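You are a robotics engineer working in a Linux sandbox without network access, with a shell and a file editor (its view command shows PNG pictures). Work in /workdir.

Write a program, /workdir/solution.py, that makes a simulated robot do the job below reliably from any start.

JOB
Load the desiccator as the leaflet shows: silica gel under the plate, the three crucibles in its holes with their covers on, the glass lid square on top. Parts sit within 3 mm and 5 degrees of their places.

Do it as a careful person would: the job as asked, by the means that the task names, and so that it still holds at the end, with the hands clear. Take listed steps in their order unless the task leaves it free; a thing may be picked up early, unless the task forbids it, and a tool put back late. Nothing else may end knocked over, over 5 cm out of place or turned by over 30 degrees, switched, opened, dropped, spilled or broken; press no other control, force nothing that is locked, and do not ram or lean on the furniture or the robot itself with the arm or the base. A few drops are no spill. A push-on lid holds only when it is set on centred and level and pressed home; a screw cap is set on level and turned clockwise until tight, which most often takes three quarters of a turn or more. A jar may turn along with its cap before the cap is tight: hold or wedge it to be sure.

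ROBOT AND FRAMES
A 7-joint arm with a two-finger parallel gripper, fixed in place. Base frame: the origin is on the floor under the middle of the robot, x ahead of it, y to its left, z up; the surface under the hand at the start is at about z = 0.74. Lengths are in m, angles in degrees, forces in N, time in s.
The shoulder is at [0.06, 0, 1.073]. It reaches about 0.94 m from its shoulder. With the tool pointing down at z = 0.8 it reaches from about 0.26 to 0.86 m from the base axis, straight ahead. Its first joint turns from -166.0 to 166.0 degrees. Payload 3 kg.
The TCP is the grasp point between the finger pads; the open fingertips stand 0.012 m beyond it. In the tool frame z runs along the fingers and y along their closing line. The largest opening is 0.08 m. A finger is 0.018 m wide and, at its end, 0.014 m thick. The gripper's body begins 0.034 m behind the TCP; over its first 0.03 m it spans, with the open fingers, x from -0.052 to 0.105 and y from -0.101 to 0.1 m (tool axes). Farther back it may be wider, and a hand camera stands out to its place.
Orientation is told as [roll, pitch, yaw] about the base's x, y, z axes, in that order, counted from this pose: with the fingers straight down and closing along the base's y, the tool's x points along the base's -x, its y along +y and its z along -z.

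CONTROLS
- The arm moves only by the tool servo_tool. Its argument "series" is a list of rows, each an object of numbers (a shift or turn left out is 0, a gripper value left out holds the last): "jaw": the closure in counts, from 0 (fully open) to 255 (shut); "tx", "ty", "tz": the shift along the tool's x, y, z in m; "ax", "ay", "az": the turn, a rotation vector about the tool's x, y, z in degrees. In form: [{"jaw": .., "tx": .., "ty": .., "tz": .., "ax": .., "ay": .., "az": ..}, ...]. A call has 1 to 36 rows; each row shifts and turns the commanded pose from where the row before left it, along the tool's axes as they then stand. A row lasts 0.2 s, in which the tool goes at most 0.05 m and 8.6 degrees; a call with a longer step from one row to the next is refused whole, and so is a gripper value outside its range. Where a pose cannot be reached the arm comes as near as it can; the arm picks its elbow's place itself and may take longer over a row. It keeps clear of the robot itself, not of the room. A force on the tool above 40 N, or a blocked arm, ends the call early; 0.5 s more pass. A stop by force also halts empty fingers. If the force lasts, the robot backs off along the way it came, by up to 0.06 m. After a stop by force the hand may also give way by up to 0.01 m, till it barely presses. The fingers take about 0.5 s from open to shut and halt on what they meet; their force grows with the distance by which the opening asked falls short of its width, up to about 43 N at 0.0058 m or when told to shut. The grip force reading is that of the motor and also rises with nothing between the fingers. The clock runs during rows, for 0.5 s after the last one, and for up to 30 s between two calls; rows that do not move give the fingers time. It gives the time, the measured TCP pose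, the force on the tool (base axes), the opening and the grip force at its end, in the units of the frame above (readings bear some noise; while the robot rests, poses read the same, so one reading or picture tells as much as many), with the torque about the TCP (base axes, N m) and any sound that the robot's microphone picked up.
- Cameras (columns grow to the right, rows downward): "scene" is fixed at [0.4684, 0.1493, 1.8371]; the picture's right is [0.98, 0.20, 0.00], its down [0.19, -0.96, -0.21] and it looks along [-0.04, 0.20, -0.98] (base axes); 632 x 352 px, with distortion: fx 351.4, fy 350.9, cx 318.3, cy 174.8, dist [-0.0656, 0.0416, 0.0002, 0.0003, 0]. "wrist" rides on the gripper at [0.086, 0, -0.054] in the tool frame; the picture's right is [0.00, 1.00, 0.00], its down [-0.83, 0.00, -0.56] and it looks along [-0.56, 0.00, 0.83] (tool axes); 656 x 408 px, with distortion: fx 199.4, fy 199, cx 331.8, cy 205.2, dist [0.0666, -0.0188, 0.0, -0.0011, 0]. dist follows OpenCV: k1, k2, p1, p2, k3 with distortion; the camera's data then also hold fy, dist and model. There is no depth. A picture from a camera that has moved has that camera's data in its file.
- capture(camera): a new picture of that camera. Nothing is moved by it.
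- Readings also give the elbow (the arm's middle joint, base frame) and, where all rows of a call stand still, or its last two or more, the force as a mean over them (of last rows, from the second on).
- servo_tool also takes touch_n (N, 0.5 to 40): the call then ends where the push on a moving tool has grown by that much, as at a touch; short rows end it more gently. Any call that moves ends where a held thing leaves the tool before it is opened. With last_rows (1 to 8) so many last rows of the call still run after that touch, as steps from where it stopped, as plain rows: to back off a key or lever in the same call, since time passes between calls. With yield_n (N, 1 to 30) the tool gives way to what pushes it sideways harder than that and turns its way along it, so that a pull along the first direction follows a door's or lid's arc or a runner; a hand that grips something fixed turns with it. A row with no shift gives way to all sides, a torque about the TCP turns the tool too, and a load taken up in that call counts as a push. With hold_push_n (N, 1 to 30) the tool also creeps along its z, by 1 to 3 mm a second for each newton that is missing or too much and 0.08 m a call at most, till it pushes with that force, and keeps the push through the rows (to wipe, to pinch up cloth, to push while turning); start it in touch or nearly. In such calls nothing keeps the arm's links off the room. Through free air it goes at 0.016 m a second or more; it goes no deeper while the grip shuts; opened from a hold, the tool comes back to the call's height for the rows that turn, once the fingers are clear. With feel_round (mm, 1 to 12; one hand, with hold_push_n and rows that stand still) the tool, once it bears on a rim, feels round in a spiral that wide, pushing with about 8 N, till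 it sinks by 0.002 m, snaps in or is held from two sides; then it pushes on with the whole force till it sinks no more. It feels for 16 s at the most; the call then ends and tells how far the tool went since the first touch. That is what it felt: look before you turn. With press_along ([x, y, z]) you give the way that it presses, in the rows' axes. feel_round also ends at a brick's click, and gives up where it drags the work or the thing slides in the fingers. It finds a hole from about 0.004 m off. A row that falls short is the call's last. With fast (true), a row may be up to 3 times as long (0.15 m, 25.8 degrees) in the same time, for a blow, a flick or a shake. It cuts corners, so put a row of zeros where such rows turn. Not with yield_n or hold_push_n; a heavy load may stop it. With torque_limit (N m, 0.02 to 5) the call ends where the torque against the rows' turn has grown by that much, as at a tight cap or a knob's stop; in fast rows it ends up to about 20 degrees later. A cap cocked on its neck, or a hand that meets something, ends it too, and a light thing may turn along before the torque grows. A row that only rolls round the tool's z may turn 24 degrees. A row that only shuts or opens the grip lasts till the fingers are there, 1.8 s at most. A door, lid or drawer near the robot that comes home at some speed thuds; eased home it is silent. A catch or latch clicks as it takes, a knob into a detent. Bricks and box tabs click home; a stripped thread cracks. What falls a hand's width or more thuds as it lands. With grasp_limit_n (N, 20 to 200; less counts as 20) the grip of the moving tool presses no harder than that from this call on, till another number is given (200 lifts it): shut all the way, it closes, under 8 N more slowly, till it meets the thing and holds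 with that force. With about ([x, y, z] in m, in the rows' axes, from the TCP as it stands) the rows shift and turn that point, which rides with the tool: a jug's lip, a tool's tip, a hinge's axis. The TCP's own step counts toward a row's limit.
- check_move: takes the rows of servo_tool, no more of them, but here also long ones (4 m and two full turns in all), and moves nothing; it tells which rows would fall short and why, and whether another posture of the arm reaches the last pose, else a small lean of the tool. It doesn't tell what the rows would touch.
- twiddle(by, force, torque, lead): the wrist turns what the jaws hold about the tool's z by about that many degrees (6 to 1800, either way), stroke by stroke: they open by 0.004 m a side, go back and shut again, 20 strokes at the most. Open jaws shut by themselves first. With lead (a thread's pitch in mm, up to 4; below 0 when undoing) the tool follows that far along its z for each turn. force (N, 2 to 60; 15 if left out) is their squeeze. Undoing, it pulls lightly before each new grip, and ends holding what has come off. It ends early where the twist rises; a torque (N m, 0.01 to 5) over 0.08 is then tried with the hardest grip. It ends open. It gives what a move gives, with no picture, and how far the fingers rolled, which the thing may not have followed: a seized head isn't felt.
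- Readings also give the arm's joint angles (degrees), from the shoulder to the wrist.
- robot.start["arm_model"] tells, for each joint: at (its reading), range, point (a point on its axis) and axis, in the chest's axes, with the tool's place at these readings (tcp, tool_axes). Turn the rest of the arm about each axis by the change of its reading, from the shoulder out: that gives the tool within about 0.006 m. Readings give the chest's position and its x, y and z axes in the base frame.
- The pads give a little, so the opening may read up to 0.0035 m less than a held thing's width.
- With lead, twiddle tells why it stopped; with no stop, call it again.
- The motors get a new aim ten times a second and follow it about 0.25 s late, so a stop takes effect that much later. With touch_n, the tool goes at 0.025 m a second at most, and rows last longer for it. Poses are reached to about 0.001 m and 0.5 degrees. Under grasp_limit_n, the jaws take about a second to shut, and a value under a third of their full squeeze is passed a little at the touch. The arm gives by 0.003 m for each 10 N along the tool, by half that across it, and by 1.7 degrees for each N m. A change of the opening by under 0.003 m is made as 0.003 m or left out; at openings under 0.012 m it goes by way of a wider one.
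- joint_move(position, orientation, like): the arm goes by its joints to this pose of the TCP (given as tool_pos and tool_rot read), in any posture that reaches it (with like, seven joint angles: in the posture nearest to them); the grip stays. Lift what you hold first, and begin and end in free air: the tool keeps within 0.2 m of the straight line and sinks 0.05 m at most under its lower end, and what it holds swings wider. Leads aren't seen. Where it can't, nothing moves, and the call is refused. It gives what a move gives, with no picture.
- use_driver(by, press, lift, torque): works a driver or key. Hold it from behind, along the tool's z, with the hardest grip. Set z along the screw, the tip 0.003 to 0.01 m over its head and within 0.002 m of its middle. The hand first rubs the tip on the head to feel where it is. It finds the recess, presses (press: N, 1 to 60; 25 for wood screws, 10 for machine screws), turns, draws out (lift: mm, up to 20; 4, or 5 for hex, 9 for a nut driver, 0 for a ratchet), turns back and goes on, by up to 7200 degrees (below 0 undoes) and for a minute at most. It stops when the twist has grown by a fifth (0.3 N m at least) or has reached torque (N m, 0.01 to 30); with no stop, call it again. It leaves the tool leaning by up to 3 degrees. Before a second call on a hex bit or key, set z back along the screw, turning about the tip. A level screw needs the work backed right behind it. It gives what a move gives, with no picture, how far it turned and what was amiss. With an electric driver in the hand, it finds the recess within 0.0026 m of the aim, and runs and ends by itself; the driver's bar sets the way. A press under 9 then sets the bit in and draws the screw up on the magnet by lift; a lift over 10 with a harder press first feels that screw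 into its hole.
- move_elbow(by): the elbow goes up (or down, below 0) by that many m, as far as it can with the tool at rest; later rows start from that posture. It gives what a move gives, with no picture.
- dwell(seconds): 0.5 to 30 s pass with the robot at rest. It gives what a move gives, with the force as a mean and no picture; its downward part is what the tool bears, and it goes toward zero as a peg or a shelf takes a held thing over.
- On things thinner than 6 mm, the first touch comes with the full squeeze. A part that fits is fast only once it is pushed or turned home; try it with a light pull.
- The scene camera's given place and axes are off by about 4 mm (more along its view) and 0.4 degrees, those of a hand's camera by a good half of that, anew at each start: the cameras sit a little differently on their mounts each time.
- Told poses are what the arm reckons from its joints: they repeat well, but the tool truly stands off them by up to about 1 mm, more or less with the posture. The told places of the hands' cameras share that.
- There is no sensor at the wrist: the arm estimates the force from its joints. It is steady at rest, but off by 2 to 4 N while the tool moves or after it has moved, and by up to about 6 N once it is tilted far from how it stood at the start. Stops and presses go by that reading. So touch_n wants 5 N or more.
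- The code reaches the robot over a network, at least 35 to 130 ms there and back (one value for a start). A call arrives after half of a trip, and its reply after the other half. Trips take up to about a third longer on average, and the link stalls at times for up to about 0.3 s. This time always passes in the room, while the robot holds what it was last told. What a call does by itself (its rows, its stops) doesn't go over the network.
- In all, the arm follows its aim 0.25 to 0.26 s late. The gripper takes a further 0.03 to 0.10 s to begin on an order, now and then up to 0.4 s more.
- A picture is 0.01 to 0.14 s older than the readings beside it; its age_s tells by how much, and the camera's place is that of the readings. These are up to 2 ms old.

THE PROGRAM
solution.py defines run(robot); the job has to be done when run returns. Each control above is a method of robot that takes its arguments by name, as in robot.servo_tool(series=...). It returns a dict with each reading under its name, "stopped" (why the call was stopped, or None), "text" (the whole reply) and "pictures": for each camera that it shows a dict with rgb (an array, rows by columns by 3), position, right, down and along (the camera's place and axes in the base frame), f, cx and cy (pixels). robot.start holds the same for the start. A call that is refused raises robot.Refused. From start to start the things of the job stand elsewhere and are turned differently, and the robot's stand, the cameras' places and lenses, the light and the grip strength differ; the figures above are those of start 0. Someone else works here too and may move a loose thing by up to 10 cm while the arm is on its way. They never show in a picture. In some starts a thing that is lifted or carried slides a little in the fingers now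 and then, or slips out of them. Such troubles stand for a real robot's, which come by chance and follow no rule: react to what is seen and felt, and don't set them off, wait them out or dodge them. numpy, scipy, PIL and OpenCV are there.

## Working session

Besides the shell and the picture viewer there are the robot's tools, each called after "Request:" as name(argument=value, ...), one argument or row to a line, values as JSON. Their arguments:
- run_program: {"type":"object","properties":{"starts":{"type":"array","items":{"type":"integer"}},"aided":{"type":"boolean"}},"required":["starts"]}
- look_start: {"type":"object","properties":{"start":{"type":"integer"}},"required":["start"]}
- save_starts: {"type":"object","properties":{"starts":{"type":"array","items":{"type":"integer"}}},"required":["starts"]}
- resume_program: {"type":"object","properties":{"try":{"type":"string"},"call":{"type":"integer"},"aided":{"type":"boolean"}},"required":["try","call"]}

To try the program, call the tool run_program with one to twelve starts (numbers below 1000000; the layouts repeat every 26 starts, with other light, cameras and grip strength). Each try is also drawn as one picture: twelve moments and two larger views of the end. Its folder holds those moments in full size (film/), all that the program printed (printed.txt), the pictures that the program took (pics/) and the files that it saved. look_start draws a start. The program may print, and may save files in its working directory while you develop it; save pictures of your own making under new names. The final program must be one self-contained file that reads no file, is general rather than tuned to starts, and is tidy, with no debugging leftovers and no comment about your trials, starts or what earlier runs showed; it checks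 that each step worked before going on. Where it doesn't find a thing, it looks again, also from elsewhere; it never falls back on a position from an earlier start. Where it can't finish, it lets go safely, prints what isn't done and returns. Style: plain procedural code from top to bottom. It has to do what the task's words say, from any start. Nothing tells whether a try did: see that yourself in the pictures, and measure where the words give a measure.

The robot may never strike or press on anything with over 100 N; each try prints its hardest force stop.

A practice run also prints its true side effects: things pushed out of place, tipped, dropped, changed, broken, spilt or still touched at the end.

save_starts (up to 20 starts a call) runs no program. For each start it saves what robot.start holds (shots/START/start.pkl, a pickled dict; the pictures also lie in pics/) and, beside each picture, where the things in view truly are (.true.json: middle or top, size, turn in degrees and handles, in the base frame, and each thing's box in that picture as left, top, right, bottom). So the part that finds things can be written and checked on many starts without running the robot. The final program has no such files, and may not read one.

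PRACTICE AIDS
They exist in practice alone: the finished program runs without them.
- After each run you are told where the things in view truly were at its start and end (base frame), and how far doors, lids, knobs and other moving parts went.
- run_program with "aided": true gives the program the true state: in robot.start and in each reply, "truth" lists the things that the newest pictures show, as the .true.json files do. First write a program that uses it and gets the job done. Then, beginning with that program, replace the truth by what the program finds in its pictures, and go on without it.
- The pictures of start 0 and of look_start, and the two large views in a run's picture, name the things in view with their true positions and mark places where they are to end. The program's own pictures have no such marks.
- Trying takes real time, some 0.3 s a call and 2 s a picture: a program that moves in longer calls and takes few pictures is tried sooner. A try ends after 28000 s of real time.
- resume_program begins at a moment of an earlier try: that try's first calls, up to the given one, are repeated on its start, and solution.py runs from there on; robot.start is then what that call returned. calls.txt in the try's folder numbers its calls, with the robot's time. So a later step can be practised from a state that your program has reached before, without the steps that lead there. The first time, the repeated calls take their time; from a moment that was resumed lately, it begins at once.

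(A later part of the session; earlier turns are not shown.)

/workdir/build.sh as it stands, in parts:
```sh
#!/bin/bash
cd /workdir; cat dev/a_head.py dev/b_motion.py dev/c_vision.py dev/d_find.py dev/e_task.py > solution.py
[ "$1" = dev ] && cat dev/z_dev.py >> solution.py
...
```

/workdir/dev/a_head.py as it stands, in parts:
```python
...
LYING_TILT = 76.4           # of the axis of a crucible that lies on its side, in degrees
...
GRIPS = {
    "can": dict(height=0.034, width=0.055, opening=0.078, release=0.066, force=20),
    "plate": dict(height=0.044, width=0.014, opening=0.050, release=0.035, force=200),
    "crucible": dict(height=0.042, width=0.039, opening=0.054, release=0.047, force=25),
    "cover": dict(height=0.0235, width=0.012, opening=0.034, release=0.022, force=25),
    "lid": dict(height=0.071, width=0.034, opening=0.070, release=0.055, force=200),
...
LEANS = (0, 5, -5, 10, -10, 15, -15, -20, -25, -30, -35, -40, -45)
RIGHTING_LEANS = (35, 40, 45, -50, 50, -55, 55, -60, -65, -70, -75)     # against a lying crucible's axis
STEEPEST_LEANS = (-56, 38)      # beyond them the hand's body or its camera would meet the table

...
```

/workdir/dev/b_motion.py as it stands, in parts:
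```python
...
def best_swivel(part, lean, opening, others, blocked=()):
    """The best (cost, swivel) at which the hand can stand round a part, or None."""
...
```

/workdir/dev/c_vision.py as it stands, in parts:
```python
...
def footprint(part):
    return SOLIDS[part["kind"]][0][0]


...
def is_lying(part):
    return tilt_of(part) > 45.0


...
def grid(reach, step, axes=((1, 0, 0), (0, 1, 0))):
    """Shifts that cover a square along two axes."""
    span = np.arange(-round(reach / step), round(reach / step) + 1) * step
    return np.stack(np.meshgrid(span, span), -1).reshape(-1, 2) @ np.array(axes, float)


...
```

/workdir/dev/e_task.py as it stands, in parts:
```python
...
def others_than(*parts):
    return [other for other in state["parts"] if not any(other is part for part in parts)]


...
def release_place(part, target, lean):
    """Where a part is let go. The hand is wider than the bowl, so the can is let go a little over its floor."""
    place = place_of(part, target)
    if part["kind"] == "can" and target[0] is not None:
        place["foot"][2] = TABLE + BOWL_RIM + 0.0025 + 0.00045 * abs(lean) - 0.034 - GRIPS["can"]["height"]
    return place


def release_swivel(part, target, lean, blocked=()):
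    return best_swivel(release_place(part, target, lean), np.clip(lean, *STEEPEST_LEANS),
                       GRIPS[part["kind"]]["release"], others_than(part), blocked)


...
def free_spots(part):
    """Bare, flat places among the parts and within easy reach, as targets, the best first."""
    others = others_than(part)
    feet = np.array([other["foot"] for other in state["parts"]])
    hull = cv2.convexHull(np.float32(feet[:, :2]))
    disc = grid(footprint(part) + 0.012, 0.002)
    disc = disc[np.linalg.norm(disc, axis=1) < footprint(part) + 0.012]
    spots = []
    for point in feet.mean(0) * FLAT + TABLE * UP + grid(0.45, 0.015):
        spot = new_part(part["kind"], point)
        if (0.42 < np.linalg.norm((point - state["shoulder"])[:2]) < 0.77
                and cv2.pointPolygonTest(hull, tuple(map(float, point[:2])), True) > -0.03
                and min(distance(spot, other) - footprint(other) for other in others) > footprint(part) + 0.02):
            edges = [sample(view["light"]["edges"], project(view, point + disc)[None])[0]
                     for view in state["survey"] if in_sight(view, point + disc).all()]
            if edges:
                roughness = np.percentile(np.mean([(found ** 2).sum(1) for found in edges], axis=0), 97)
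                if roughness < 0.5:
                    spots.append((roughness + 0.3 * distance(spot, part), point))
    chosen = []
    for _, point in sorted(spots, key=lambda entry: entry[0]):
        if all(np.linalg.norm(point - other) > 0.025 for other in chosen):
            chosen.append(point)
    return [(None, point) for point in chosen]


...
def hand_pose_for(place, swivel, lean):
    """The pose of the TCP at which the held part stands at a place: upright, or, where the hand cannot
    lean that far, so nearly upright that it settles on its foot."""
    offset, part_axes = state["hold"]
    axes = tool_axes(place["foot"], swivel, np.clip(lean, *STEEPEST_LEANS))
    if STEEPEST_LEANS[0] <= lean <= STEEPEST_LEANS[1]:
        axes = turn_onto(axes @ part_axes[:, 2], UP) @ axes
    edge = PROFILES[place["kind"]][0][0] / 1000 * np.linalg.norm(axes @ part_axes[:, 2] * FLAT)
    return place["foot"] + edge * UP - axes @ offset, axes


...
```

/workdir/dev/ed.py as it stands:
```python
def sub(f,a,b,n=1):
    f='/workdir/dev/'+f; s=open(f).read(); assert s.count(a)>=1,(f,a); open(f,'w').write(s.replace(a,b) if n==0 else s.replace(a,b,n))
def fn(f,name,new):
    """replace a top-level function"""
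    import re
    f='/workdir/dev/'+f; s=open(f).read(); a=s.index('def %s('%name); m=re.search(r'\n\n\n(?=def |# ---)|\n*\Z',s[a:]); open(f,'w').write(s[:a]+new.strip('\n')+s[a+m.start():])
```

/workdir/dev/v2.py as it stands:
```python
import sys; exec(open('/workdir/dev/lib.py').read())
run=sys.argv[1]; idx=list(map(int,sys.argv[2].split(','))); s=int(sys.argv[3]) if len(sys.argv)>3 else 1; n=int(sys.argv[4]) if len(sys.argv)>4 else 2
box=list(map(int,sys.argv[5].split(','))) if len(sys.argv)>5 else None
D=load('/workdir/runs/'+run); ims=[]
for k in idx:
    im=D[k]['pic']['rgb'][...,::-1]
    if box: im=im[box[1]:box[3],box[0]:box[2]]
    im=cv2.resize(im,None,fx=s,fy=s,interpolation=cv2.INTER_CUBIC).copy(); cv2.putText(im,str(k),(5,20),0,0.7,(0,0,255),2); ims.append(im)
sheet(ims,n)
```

View /workdir/view/a.png

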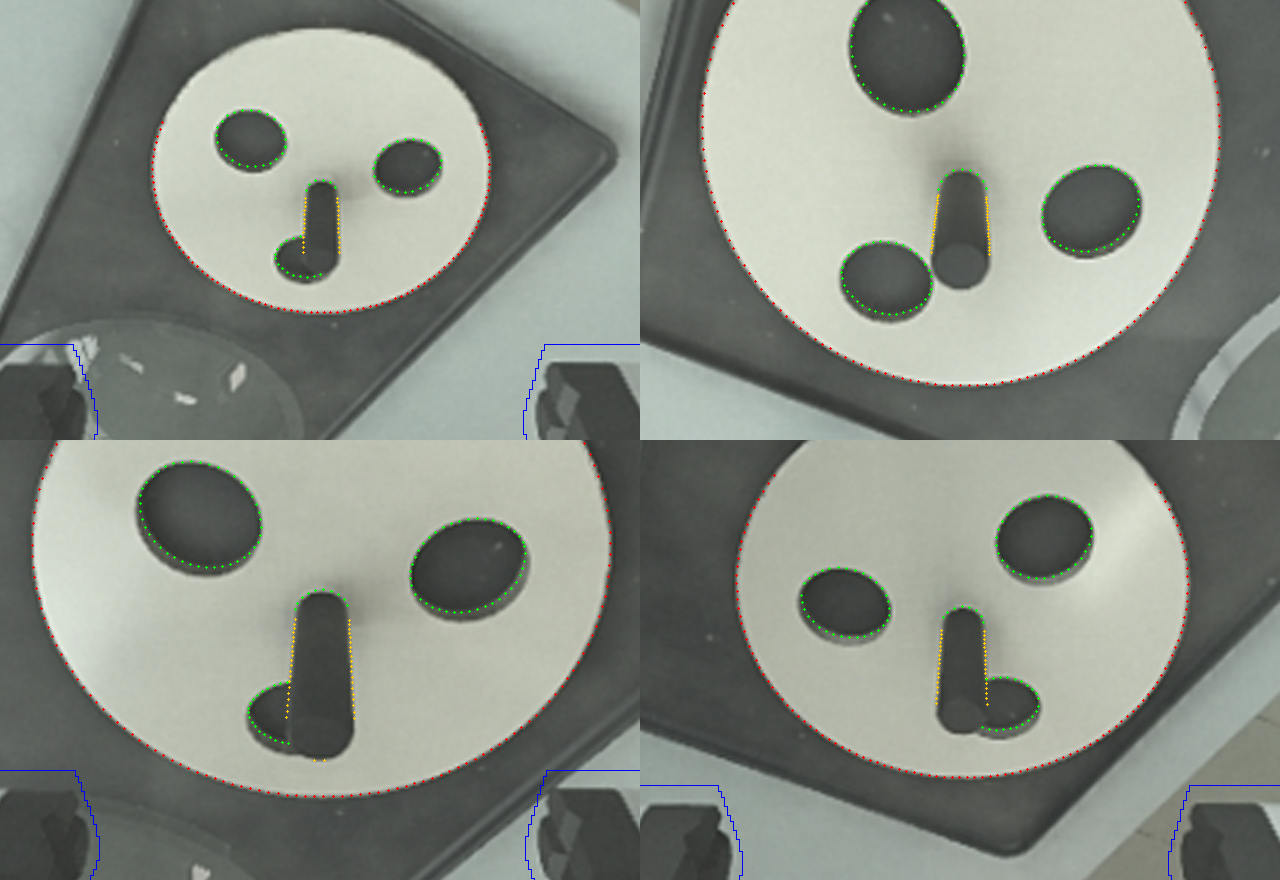

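```bash
cd /workdir; sed -i "1s/.*/exec(open('\/workdir\/dev\/lib.py').read()); rload=load; exec(open('\/workdir\/dev\/e_task.py').read()); load=rload/" dev/t_lie.py; python3 dev/t_lie.py 2>&1 | sed 's/np.float64//g'
```

```text
34 2.58797550201416 None
35 2.500347852706909 None
36 2.538632869720459 (array([-1. , -0.4,  0.3]), (76.08861733501024), 0.9635319118063463)
8 0.07279443740844727
r0.74 h0 ((180.0), -75) -82.5 0.57 1s | r0.74 h30 ((195.0), -75) -82.5 0.57 1s | r0.74 h60 None None None 1s | r0.74 h90 None None None 1s | r0.74 h120 ((120.0), 50) 75.0 0.57 1s | r0.74 h150 None None None 1s | r0.74 h180 None None None 1s | r0.74 h210 ((30.0), -55) -82.5 0.57 1s | r0.74 h240 ((60.0), -50) -82.5 0.57 1s | r0.74 h270 ((-90.0), 35) 67.5 0.57 1s | r0.74 h300 ((-52.5), 55) 75.0 0.57 1s | r0.74 h330 ((150.0), -70) -82.5 0.57 1s | 
r0.80 h0 None None None 0s | r0.80 h30 None None None 0s | r0.80 h60 None None None 1s | r0.80 h90 ((82.5), 55) 75.0 0.58 1s | r0.80 h120 ((120.0), 45) 75.0 0.58 1s | r0.80 h150 ((150.0), 55) 75.0 0.58 1s | r0.80 h180 ((172.5), 35) 67.5 0.58 1s | r0.80 h210 ((30.0), -50) -82.5 0.58 1s | r0.80 h240 ((60.0), -50) -82.5 0.58 1s | r0.80 h270 ((-82.5), 55) 75.0 0.58 1s | r0.80 h300 ((135.0), -75) -82.5 0.58 1s | r0.80 h330 None None None 0s | 
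r0.85 h0 None None None 1s | r0.85 h30 None None None 1s | r0.85 h60 None None None 1s | r0.85 h90 None None None 1s | r0.85 h120 ((120.0), 35) 67.5 0.57 1s | r0.85 h150 ((150.0), 40) 75.0 0.57 1s | r0.85 h180 ((180.0), 35) 67.5 0.57 1s | r0.85 h210 ((30.0), -50) -90.0 0.57 1s | r0.85 h240 ((67.5), -50) -90.0 0.57 1s | r0.85 h270 None None None 1s | r0.85 h300 None None None 1s | r0.85 h330 None None None 1s | 
```

View /workdir/view/a.png

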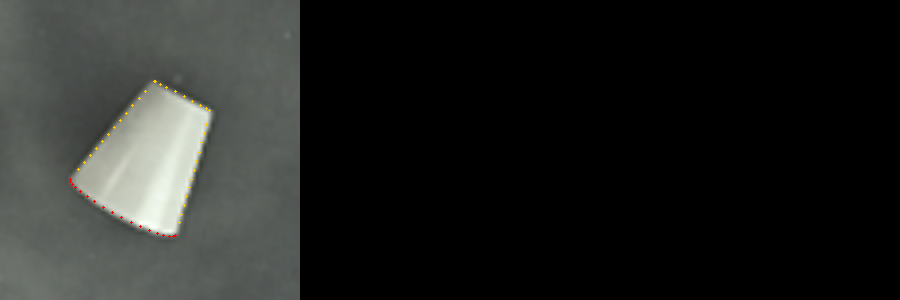

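```bash
cd /workdir; python3 - <<'E'
exec(open('/workdir/dev/ed.py').read())
sub('a_head.py','''RIGHTING_LEANS = (35, 40, 45, -50, 50, -55, 55, -60, -65, -70, -75)     # against a lying crucible's axis
''','''# Leans against the axis of a lying crucible. With the last ones it can only be brought nearer, still lying.
RIGHTING_LEANS = (35, 40, 45, -50, 50, -55, 55, -60, -65, -70, -75, 80, -80, 90, -90, 100, -100, 110, -110)
''')
sub('e_task.py','''def release_swivel(''','''def release_lean(lean):
    """The lean of the hand as it sets down what it has taken with a given lean."""
    return np.clip(lean, *STEEPEST_LEANS) if abs(lean) < LYING_TILT else lean - np.sign(lean) * LYING_TILT


def release_swivel(''')
sub('e_task.py','''    return best_swivel(release_place(part, target, lean), np.clip(lean, *STEEPEST_LEANS),
                       GRIPS[part["kind"]]["release"], others_than(part), blocked)''','''    return best_swivel(release_place(part, target, lean), release_lean(lean), GRIPS[part["kind"]]["release"],
                       others_than(part), blocked)''')
sub('e_task.py','''    """The pose of the TCP at which the held part stands at a place: upright, or, where the hand cannot
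    lean that far, so nearly upright that it settles on its foot."""''','''    """The pose of the TCP at which the held part rests at a place: upright, or, where the hand cannot
    lean that far, on the edge of its foot."""''')
sub('e_task.py','''swivel, np.clip(lean, *STEEPEST_LEANS))
    if STEEPEST_LEANS[0] <= lean <= STEEPEST_LEANS[1]:''','''swivel, release_lean(lean))
    if release_lean(lean) == lean:''')
sub('e_task.py','''    disc = grid(footprint(part) + 0.012, 0.002)
    disc = disc[np.linalg.norm(disc, axis=1) < footprint(part) + 0.012]
''','''    room = footprint(part) + (0.022 if is_lying(part) else 0.012)
    disc = grid(room, 0.002)
    disc = disc[np.linalg.norm(disc, axis=1) < room]
''')
sub('e_task.py','for other in others) > footprint(part) + 0.02):','for other in others) > room + 0.008):')
sub('e_task.py','True) > -0.03','True) > -0.04')
E
python3 dev/t_lie.py 2>&1 | sed 's/np.float64//g; s/ [0-9]*s |/|/g'; python3 dev/v2.py 011_start19 34,35 1 2
```

```text
34 2.546208620071411 None
35 2.4833571910858154 None
36 2.2910587787628174 (array([-1. , -0.4,  0.3]), (76.08861733501024), 0.9635319118063463)
11 0.08474564552307129
r0.74 h0 ((0.0), 80) 0.0 0.54| r0.74 h30 ((30.0), 80) 0.0 0.54| r0.74 h60 None None None| r0.74 h90 None None None| r0.74 h120 ((120.0), 50) 82.5 0.54| r0.74 h150 None None None| r0.74 h180 None None None| r0.74 h210 ((30.0), -55) -90.0 0.54| r0.74 h240 ((60.0), -50) -90.0 0.54| r0.74 h270 ((-90.0), 35) 82.5 0.54| r0.74 h300 ((-52.5), 55) 82.5 0.54| r0.74 h330 ((-30.0), 80) 0.0 0.54| 
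r0.80 h0 ((0.0), 90) 0.0 0.54| r0.80 h30 ((30.0), 90) 0.0 0.54| r0.80 h60 ((52.5), 80) 37.5 0.54| r0.80 h90 ((82.5), 80) 37.5 0.54| r0.80 h120 ((120.0), 45) 82.5 0.54| r0.80 h150 ((150.0), 55) 82.5 0.54| r0.80 h180 ((172.5), 35) 82.5 0.54| r0.80 h210 ((30.0), -50) -90.0 0.54| r0.80 h240 ((60.0), -50) -90.0 0.54| r0.80 h270 ((-82.5), 55) 82.5 0.54| r0.80 h300 ((-52.5), 80) 37.5 0.54| r0.80 h330 ((150.0), -90) 180.0 0.54| 
r0.85 h0 None None None| r0.85 h30 None None None| r0.85 h60 None None None| r0.85 h90 None None None| r0.85 h120 ((120.0), 35) 75.0 0.55| r0.85 h150 ((150.0), 40) 82.5 0.55| r0.85 h180 ((180.0), 35) 75.0 0.55| r0.85 h210 ((30.0), -50) -90.0 0.55| r0.85 h240 ((67.5), -50) -90.0 0.55| r0.85 h270 None None None| r0.85 h300 None None None| r0.85 h330 None None None| 
```

View /workdir/view/a.png

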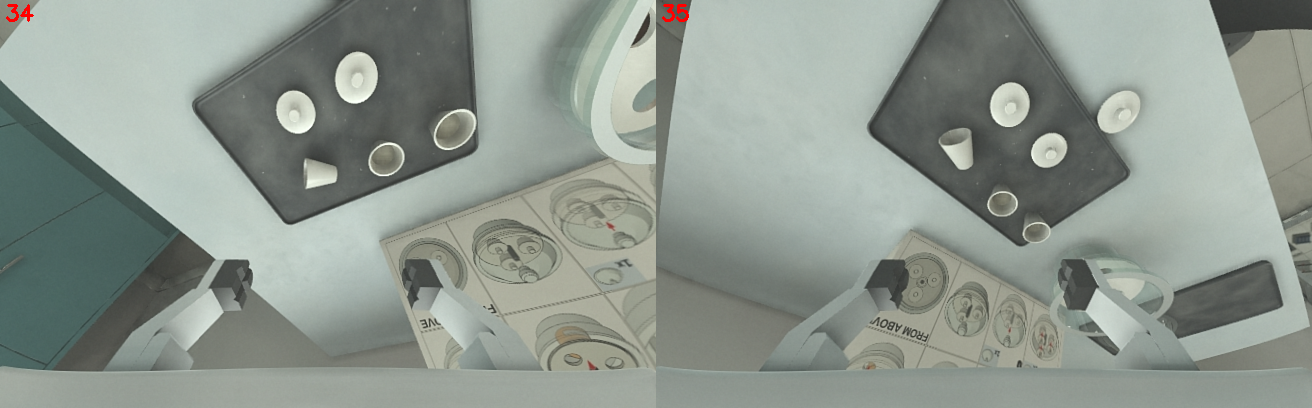

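```bash
cd /workdir; cat build.sh; wc -l dev/*.py; cat dev/a_head.py dev/b_motion.py
```

```text
#!/bin/bash
cd /workdir; cat dev/a_head.py dev/b_motion.py dev/c_vision.py dev/d_find.py dev/e_task.py > solution.py
[ "$1" = dev ] && cat dev/z_dev.py >> solution.py
python3 -m py_compile solution.py; python3 -m pyflakes solution.py 2>/dev/null; wc -l solution.py
    87 dev/a_head.py
    90 dev/aid1.py
   191 dev/b_motion.py
   330 dev/c_vision.py
   128 dev/d_find.py
    30 dev/e1.py
    27 dev/e2.py
     9 dev/e3.py
     8 dev/e4.py
   588 dev/e_task.py
     6 dev/ed.py
    43 dev/lib.py
    30 dev/m1.py
    28 dev/m2.py
    30 dev/mot.py
     9 dev/sheet.py
    22 dev/t_bias.py
    15 dev/t_cal.py
    18 dev/t_conf.py
    25 dev/t_dest.py
    36 dev/t_dim.py
    19 dev/t_far.py
    22 dev/t_held.py
    17 dev/t_lie.py
    25 dev/t_loc.py
    10 dev/t_sur.py
    28 dev/t_tilt.py
     9 dev/t_z.py
    18 dev/v.py
     9 dev/v2.py
    30 dev/vis0.py
    26 dev/x_drop.py
    30 dev/x_seat.py
    26 dev/x_slip.py
    70 dev/z_dev.py
  2089 total
"""Load a desiccator: silica gel can, plate, three crucibles, their covers, glass lid."""
import cv2
import numpy as np
from scipy.optimize import least_squares
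from scipy.spatial.transform import Rotation

# ---------------------------------------------------------------- dimensions (m)
# A part's frame has its origin in the middle of its foot, with z along its axis.

TABLE = 0.74
TRAY_FLOOR = 0.004
TRAY_RIM = 0.010
BOWL_FLOOR = 0.006
BOWL_LEDGE = 0.046
BOWL_RIM = 0.086
BOWL_INSIDE = 0.0755
PLATE_TOP = 0.005
HOLE_RADIUS = 0.0146
HOLE_OFFSET = 0.039
CRUCIBLE_SINK = 0.017       # how far a crucible's foot lies under the plate's top
CRUCIBLE_PIVOT = 0.0205     # the height over its foot about which it rocks in its hole
LYING_TILT = 76.4           # of the axis of a crucible that lies on its side, in degrees
LYING_FOOT = 0.0099         # the height of its foot's middle then
COVER_SINK = 0.006          # how far a cover's plug reaches into its crucible

# Upright tubes (outer radius, inner radius, top) that enclose each part.
SOLIDS = {
    "bowl": [(0.090, 0.0545, BOWL_LEDGE), (0.090, BOWL_INSIDE, BOWL_RIM)],
    "can": [(0.028, 0.0, 0.030)],
    "plate": [(0.073, 0.0, 0.006), (0.0075, 0.0, 0.052)],
    "crucible": [(0.020, 0.0, 0.040)],
    "cover": [(0.022, 0.0, 0.009), (0.006, 0.0, 0.022)],
    "lid": [(0.090, 0.0, 0.007), (0.078, 0.0, 0.025), (0.058, 0.0, 0.042), (0.035, 0.0, 0.050),
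            (0.017, 0.0, 0.078)],
}

# Profiles as corners (radius, height) in mm, from the foot outwards, up and back in. With each
# corner: the sign of the brightness step going outwards (0: either, None: not used) where its circle
# is an outline, where it is a crease, and along the outline of the wall that leads to the next corner.
PROFILES = {
    "can": [(27.6, 0.8, -1, None, -1), (27.6, 29.7, -1, None, None)],
    "plate": [(72.9, 0, None, None, None), (72.9, 4.7, -1, None, None), (7, 4.7, None, 1, 0),
              (7, 50.5, None, None, None), (6, 51.5, 0, None, None)],
    "crucible": [(10.2, 0, 0, None, 0), (19.9, 40, -1, -1, None), (17.7, 40, 1, 1, None),
                 (8, 3, None, None, None)],
    "cover": [(15, 0, None, None, None), (16, 5.9, None, None, None), (21.4, 5.9, -1, None, None),
              (21.9, 8.2, -1, None, None), (5.9, 8.8, None, None, 0), (6.1, 21.2, None, None, None),
              (5.5, 22.1, 0, -1, None)],
    "bowl": [(89.3, 78, None, None, None), (89.3, 86, 0, 0, None), (76.4, 86, 1, 1, None),
             (74.4, 46, None, None, None)],
    "lid": [(89.6, 0, 0, None, None), (89.6, 6.1, 0, None, None), (79.5, 6.1, None, 0, None),
            (11, 50, None, None, None), (11, 58, None, None, None), (16.8, 62, 0, None, 0),
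            (16.8, 74, 0, 0, None), (12.9, 78, 0, 0, None)],
}
GLASS = ("bowl", "lid")
PORCELAIN = ("crucible", "cover")
COUNTS = {"plate": 1, "bowl": 1, "lid": 1, "can": 1, "crucible": 3, "cover": 3}

# The match of its outline with a picture from which a part counts as seen.
SURE = {"plate": 0.6, "bowl": 0.5, "lid": 0.38, "can": 0.55, "crucible": 0.55, "cover": 0.56}
# The least swing of a part in the fingers that the camera tells from none, in degrees.
SWING_SEEN = {"plate": 2.5, "lid": 2.5, "can": 1.5, "crucible": 2.0, "cover": 9.0}

# Height of the TCP over the part's foot, width there, opening to come with, to let go with, squeeze.
GRIPS = {
    "can": dict(height=0.034, width=0.055, opening=0.078, release=0.066, force=20),
    "plate": dict(height=0.044, width=0.014, opening=0.050, release=0.035, force=200),
    "crucible": dict(height=0.042, width=0.039, opening=0.054, release=0.047, force=25),
    "cover": dict(height=0.0235, width=0.012, opening=0.034, release=0.022, force=25),
    "lid": dict(height=0.071, width=0.034, opening=0.070, release=0.055, force=200),
}
CARRY_HEIGHT = TABLE + 0.115    # of a carried part's foot
LEANS = (0, 5, -5, 10, -10, 15, -15, -20, -25, -30, -35, -40, -45)
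# Leans against the axis of a lying crucible. With the last ones it can only be brought nearer, still lying.
RIGHTING_LEANS = (35, 40, 45, -50, 50, -55, 55, -60, -65, -70, -75, 80, -80, 90, -90, 100, -100, 110, -110)
STEEPEST_LEANS = (-56, 38)      # beyond them the hand's body or its camera would meet the table

UP = np.array([0.0, 0.0, 1.0])
FLAT = np.array([1.0, 1.0, 0.0])
TOOL_DOWN = np.diag([-1.0, 1.0, -1.0])
FULL_OPENING = 0.08
ARM_SPAN = 0.7165           # usable distance from the shoulder to the wrist
UPPER_ARM, FOREARM, FOREARM_KINK = 0.3266, 0.3928, 12.1
WRIST_BACK, WRIST_ASIDE = 0.207, 0.088
SWIVEL_RANGE = (-105.0, 195.0)

state = {}

# ---------------------------------------------------------------- moving the arm

def turn(vector):
    return Rotation.from_rotvec(vector).as_matrix()


def turn_onto(first, second):
    """The least turn that takes one unit vector to another."""
    normal = np.cross(first, second)
    sine = np.linalg.norm(normal)
    return turn(normal / max(sine, 1e-9) * np.arctan2(sine, first @ second))


def direction(degrees):
    return np.array([np.cos(np.radians(degrees)), np.sin(np.radians(degrees)), 0.0])


def bearing(point):
    """Direction from the shoulder to a point, in degrees."""
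    offset = np.asarray(point)[:2] - state["shoulder"][:2]
    return np.degrees(np.arctan2(offset[1], offset[0]))


def tool_axes(point, swivel=0.0, lean=0.0):
    """Tool axes at a point. With swivel 0 the camera is on the robot's side of the fingers;
    with a positive lean the fingers point away from the camera's side."""
    angles = [0.0, -lean, bearing(point) + swivel]
    return Rotation.from_euler("xyz", angles, degrees=True).as_matrix() @ TOOL_DOWN


def swivel_of(point, axes):
    heading = np.degrees(np.arctan2(axes[1, 1], axes[0, 1])) - 90.0
    return (heading - bearing(point) + 135.0) % 360.0 - 135.0


def wrist_place(point, axes):
    """Where the wrist is, seen from the shoulder, for a pose of the tool."""
    along = axes[:, 2]
    flange = point - WRIST_BACK * along - state["shoulder"]
    aside = flange - (flange @ along) * along
    return flange - WRIST_ASIDE * aside / np.linalg.norm(aside)


def reachable(point, axes):
    """Whether the arm is long enough for a pose and its wrist need not bend too far backwards."""
    wrist = wrist_place(point, axes)
    span = np.linalg.norm(wrist)
    if not 0.25 < span < ARM_SPAN:
        return False
    outward = direction(bearing(state["shoulder"] + wrist))
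    at_wrist = np.arccos((FOREARM ** 2 + span ** 2 - UPPER_ARM ** 2) / (2 * FOREARM * span))
    forearm_slope = np.degrees(np.arcsin(wrist[2] / span) - at_wrist) - FOREARM_KINK
    tool_slope = np.degrees(np.arctan2(axes[:, 2] @ outward, -axes[2, 2])) - 90.0
    sideways = abs(axes[:, 2] @ np.cross(UP, outward))
    return forearm_slope - tool_slope > (-18.0 if sideways < 0.15 else 10.0)


def within_reach(point, axes):
    """The point, drawn in towards the robot where the arm would be too short for it."""
    point = np.array(point, float)
    for _ in range(60):
        if np.linalg.norm(wrist_place(point, axes)) < ARM_SPAN:
            break
        point -= 0.002 * direction(bearing(point))
    return point


def take_reading(reply):
    state["reply"] = reply
    state["point"] = np.array(reply["tool_pos"], float)
    state["axes"] = Rotation.from_euler("xyz", reply["tool_rot"], degrees=True).as_matrix() @ TOOL_DOWN
    state["width"] = reply["grip_width"]


def rows_to(goal, goal_axes, step):
    """Rows along a straight line as far as the arm's reach allows; the wrist swivels the way that
    its last joint can."""
    start, start_axes = state["point"], state["axes"]
    first, last = swivel_of(start, start_axes), swivel_of(goal, goal_axes)
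    sweep = np.radians(last - first + bearing(goal) - bearing(start))
    rest = Rotation.from_matrix(start_axes.T @ turn(-sweep * UP) @ goal_axes).as_rotvec()
    angle = np.degrees(np.hypot(sweep, np.linalg.norm(rest)))
    count = int(np.ceil(max(np.linalg.norm(goal - start) / step, angle / 7.0, 1e-6)))
    rows, point, axes = [], start, start_axes
    for share in np.arange(1, count + 1) / count:
        next_axes = turn(sweep * share * UP) @ start_axes @ turn(rest * share)
        next_point = start + share * (goal - start)
        if angle > 10.0 and share < 1.0:
            next_point = within_reach(next_point, next_axes)
        shift = axes.T @ (next_point - point)
        shift *= min(1.0, 0.049 / max(np.linalg.norm(shift), 1e-9))
        angles = np.degrees(Rotation.from_matrix(axes.T @ next_axes).as_rotvec())
        rows.append(dict(zip(("tx", "ty", "tz", "ax", "ay", "az"), map(float, [*shift, *angles]))))
        point, axes = point + axes @ shift, next_axes
    return rows


def move(goal, axes=None, step=0.03, touch=None, opening=None):
    """Move the TCP to a pose. Returns False if it was stopped on its way or does not get there."""
    goal = np.asarray(goal, float)
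    axes = state["axes"] if axes is None else axes
    options = {} if touch is None else {"touch_n": touch}
    for _ in range(4):
        rows = rows_to(goal, axes, step)[:35] + [{"tz": 0.0}]
        if opening is not None:
            rows[0]["jaw"] = jaw_counts(opening)
        take_reading(state["robot"].servo_tool(series=rows, **options))
        if state["reply"]["stopped"]:
            return False
        if np.linalg.norm(goal - state["point"]) < 0.004 and np.trace(axes.T @ state["axes"]) > 2.998:
            return True
    return False


def jaw_counts(opening):
    return int(round(255 * (1.0 - np.clip(opening / FULL_OPENING, 0.0, 1.0))))


def set_jaws(opening, force=200):
    rows = [{"jaw": jaw_counts(opening)}, {"tz": 0.0}]
    take_reading(state["robot"].servo_tool(series=rows, grasp_limit_n=force))


def rise(height, step=0.03):
    goal = np.array([*state["point"][:2], height])
    return height < state["point"][2] + 0.001 or move(within_reach(goal, state["axes"]), step=step)


def travel(goal, axes, height, opening=None):
    """Go up to a clear height, across, and down to the goal. Returns False if stopped on the way."""
    over = within_reach([*goal[:2], max(height, goal[2])], axes)
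    done = rise(height) and move(over, axes, opening=opening)
    return done and (over[2] < goal[2] + 0.001 or move(within_reach(goal, axes), axes))


# ---------------------------------------------------------------- choosing a grip

def box_points(xs, ys, zs):
    spans = [np.linspace(a, b, 2 + int(abs(b - a) / 0.008)) for a, b in (xs, ys, zs)]
    return np.stack(np.meshgrid(*spans), -1).reshape(-1, 3)


def hand_points(opening):
    """Points that fill the fingers, the hand's body and its camera, in the tool frame."""
    half = opening / 2
    boxes = [((-0.021, 0.021), (-0.102, 0.102), (-0.040, -0.034)),
             ((-0.030, 0.030), (-0.102, 0.102), (-0.064, -0.060)),
             ((-0.052, -0.045), (-0.022, 0.022), (-0.052, -0.044)),
             ((0.070, 0.105), (-0.022, 0.022), (-0.060, -0.050))]
    boxes += [((x, x), (-0.04, 0.04), (-0.20, -0.10)) for x in (-0.055, 0.055)]
    for side in (-1, 1):
        boxes.append(((-0.009, 0.009), (side * half, side * (half + 0.014)), (-0.006, 0.012)))
        boxes.append(((-0.010, 0.010), (side * half, side * (half + 0.020)), (-0.020, -0.014)))
        boxes.append(((-0.010, 0.010), (side * half, side * (half + 0.026)), (-0.034, -0.028)))
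    return np.vstack([box_points(*box) for box in boxes])


def clearance(points, others):
    """Least distance from points to the table and to the other parts."""
    least = points[:, 2].min() - TABLE - TRAY_RIM + 0.004
    for other in others:
        apart = np.linalg.norm(points[:, :2] - other["foot"][:2], axis=1)
        above = points[:, 2] - other["foot"][2]
        for outer, inner, top in SOLIDS[other["kind"]]:
            aside = np.maximum(apart - outer, inner - apart)
            gaps = np.hypot(np.maximum(aside, 0), np.maximum(above - top, 0))
            least = min(least, gaps.min())
    return least


def grip_pose(part, swivel, lean):
    """Where the TCP stands, and how it is turned, to hold a part."""
    point = to_base(part, GRIPS[part["kind"]]["height"] * UP) + 0.005 * UP * is_lying(part)
    return point, turn_onto(UP, part["axes"][:, 2]) @ tool_axes(point, swivel, lean)


def best_swivel(part, lean, opening, others, blocked=()):
    """The best (cost, swivel) at which the hand can stand round a part, or None."""
    hand = hand_points(opening)
    others = [other for other in others if distance(other, part) < 0.3]
    choices = []
    for swivel in np.arange(SWIVEL_RANGE[0], SWIVEL_RANGE[1] + 1, 7.5):
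        point, axes = grip_pose(part, swivel, lean)
        if reachable(point, axes):
            gap = clearance(point + hand @ axes.T, others)
            cost = abs(swivel - (0.0 if lean >= 0 else 180.0)) / 60.0
            cost += 3.0 * sum(abs(swivel - bad) < 20.0 for bad in blocked)
            if gap > 0.002:
                choices.append((cost + 0.03 / min(gap, 0.015) - 2.0, swivel))
    return min(choices, default=None)
```

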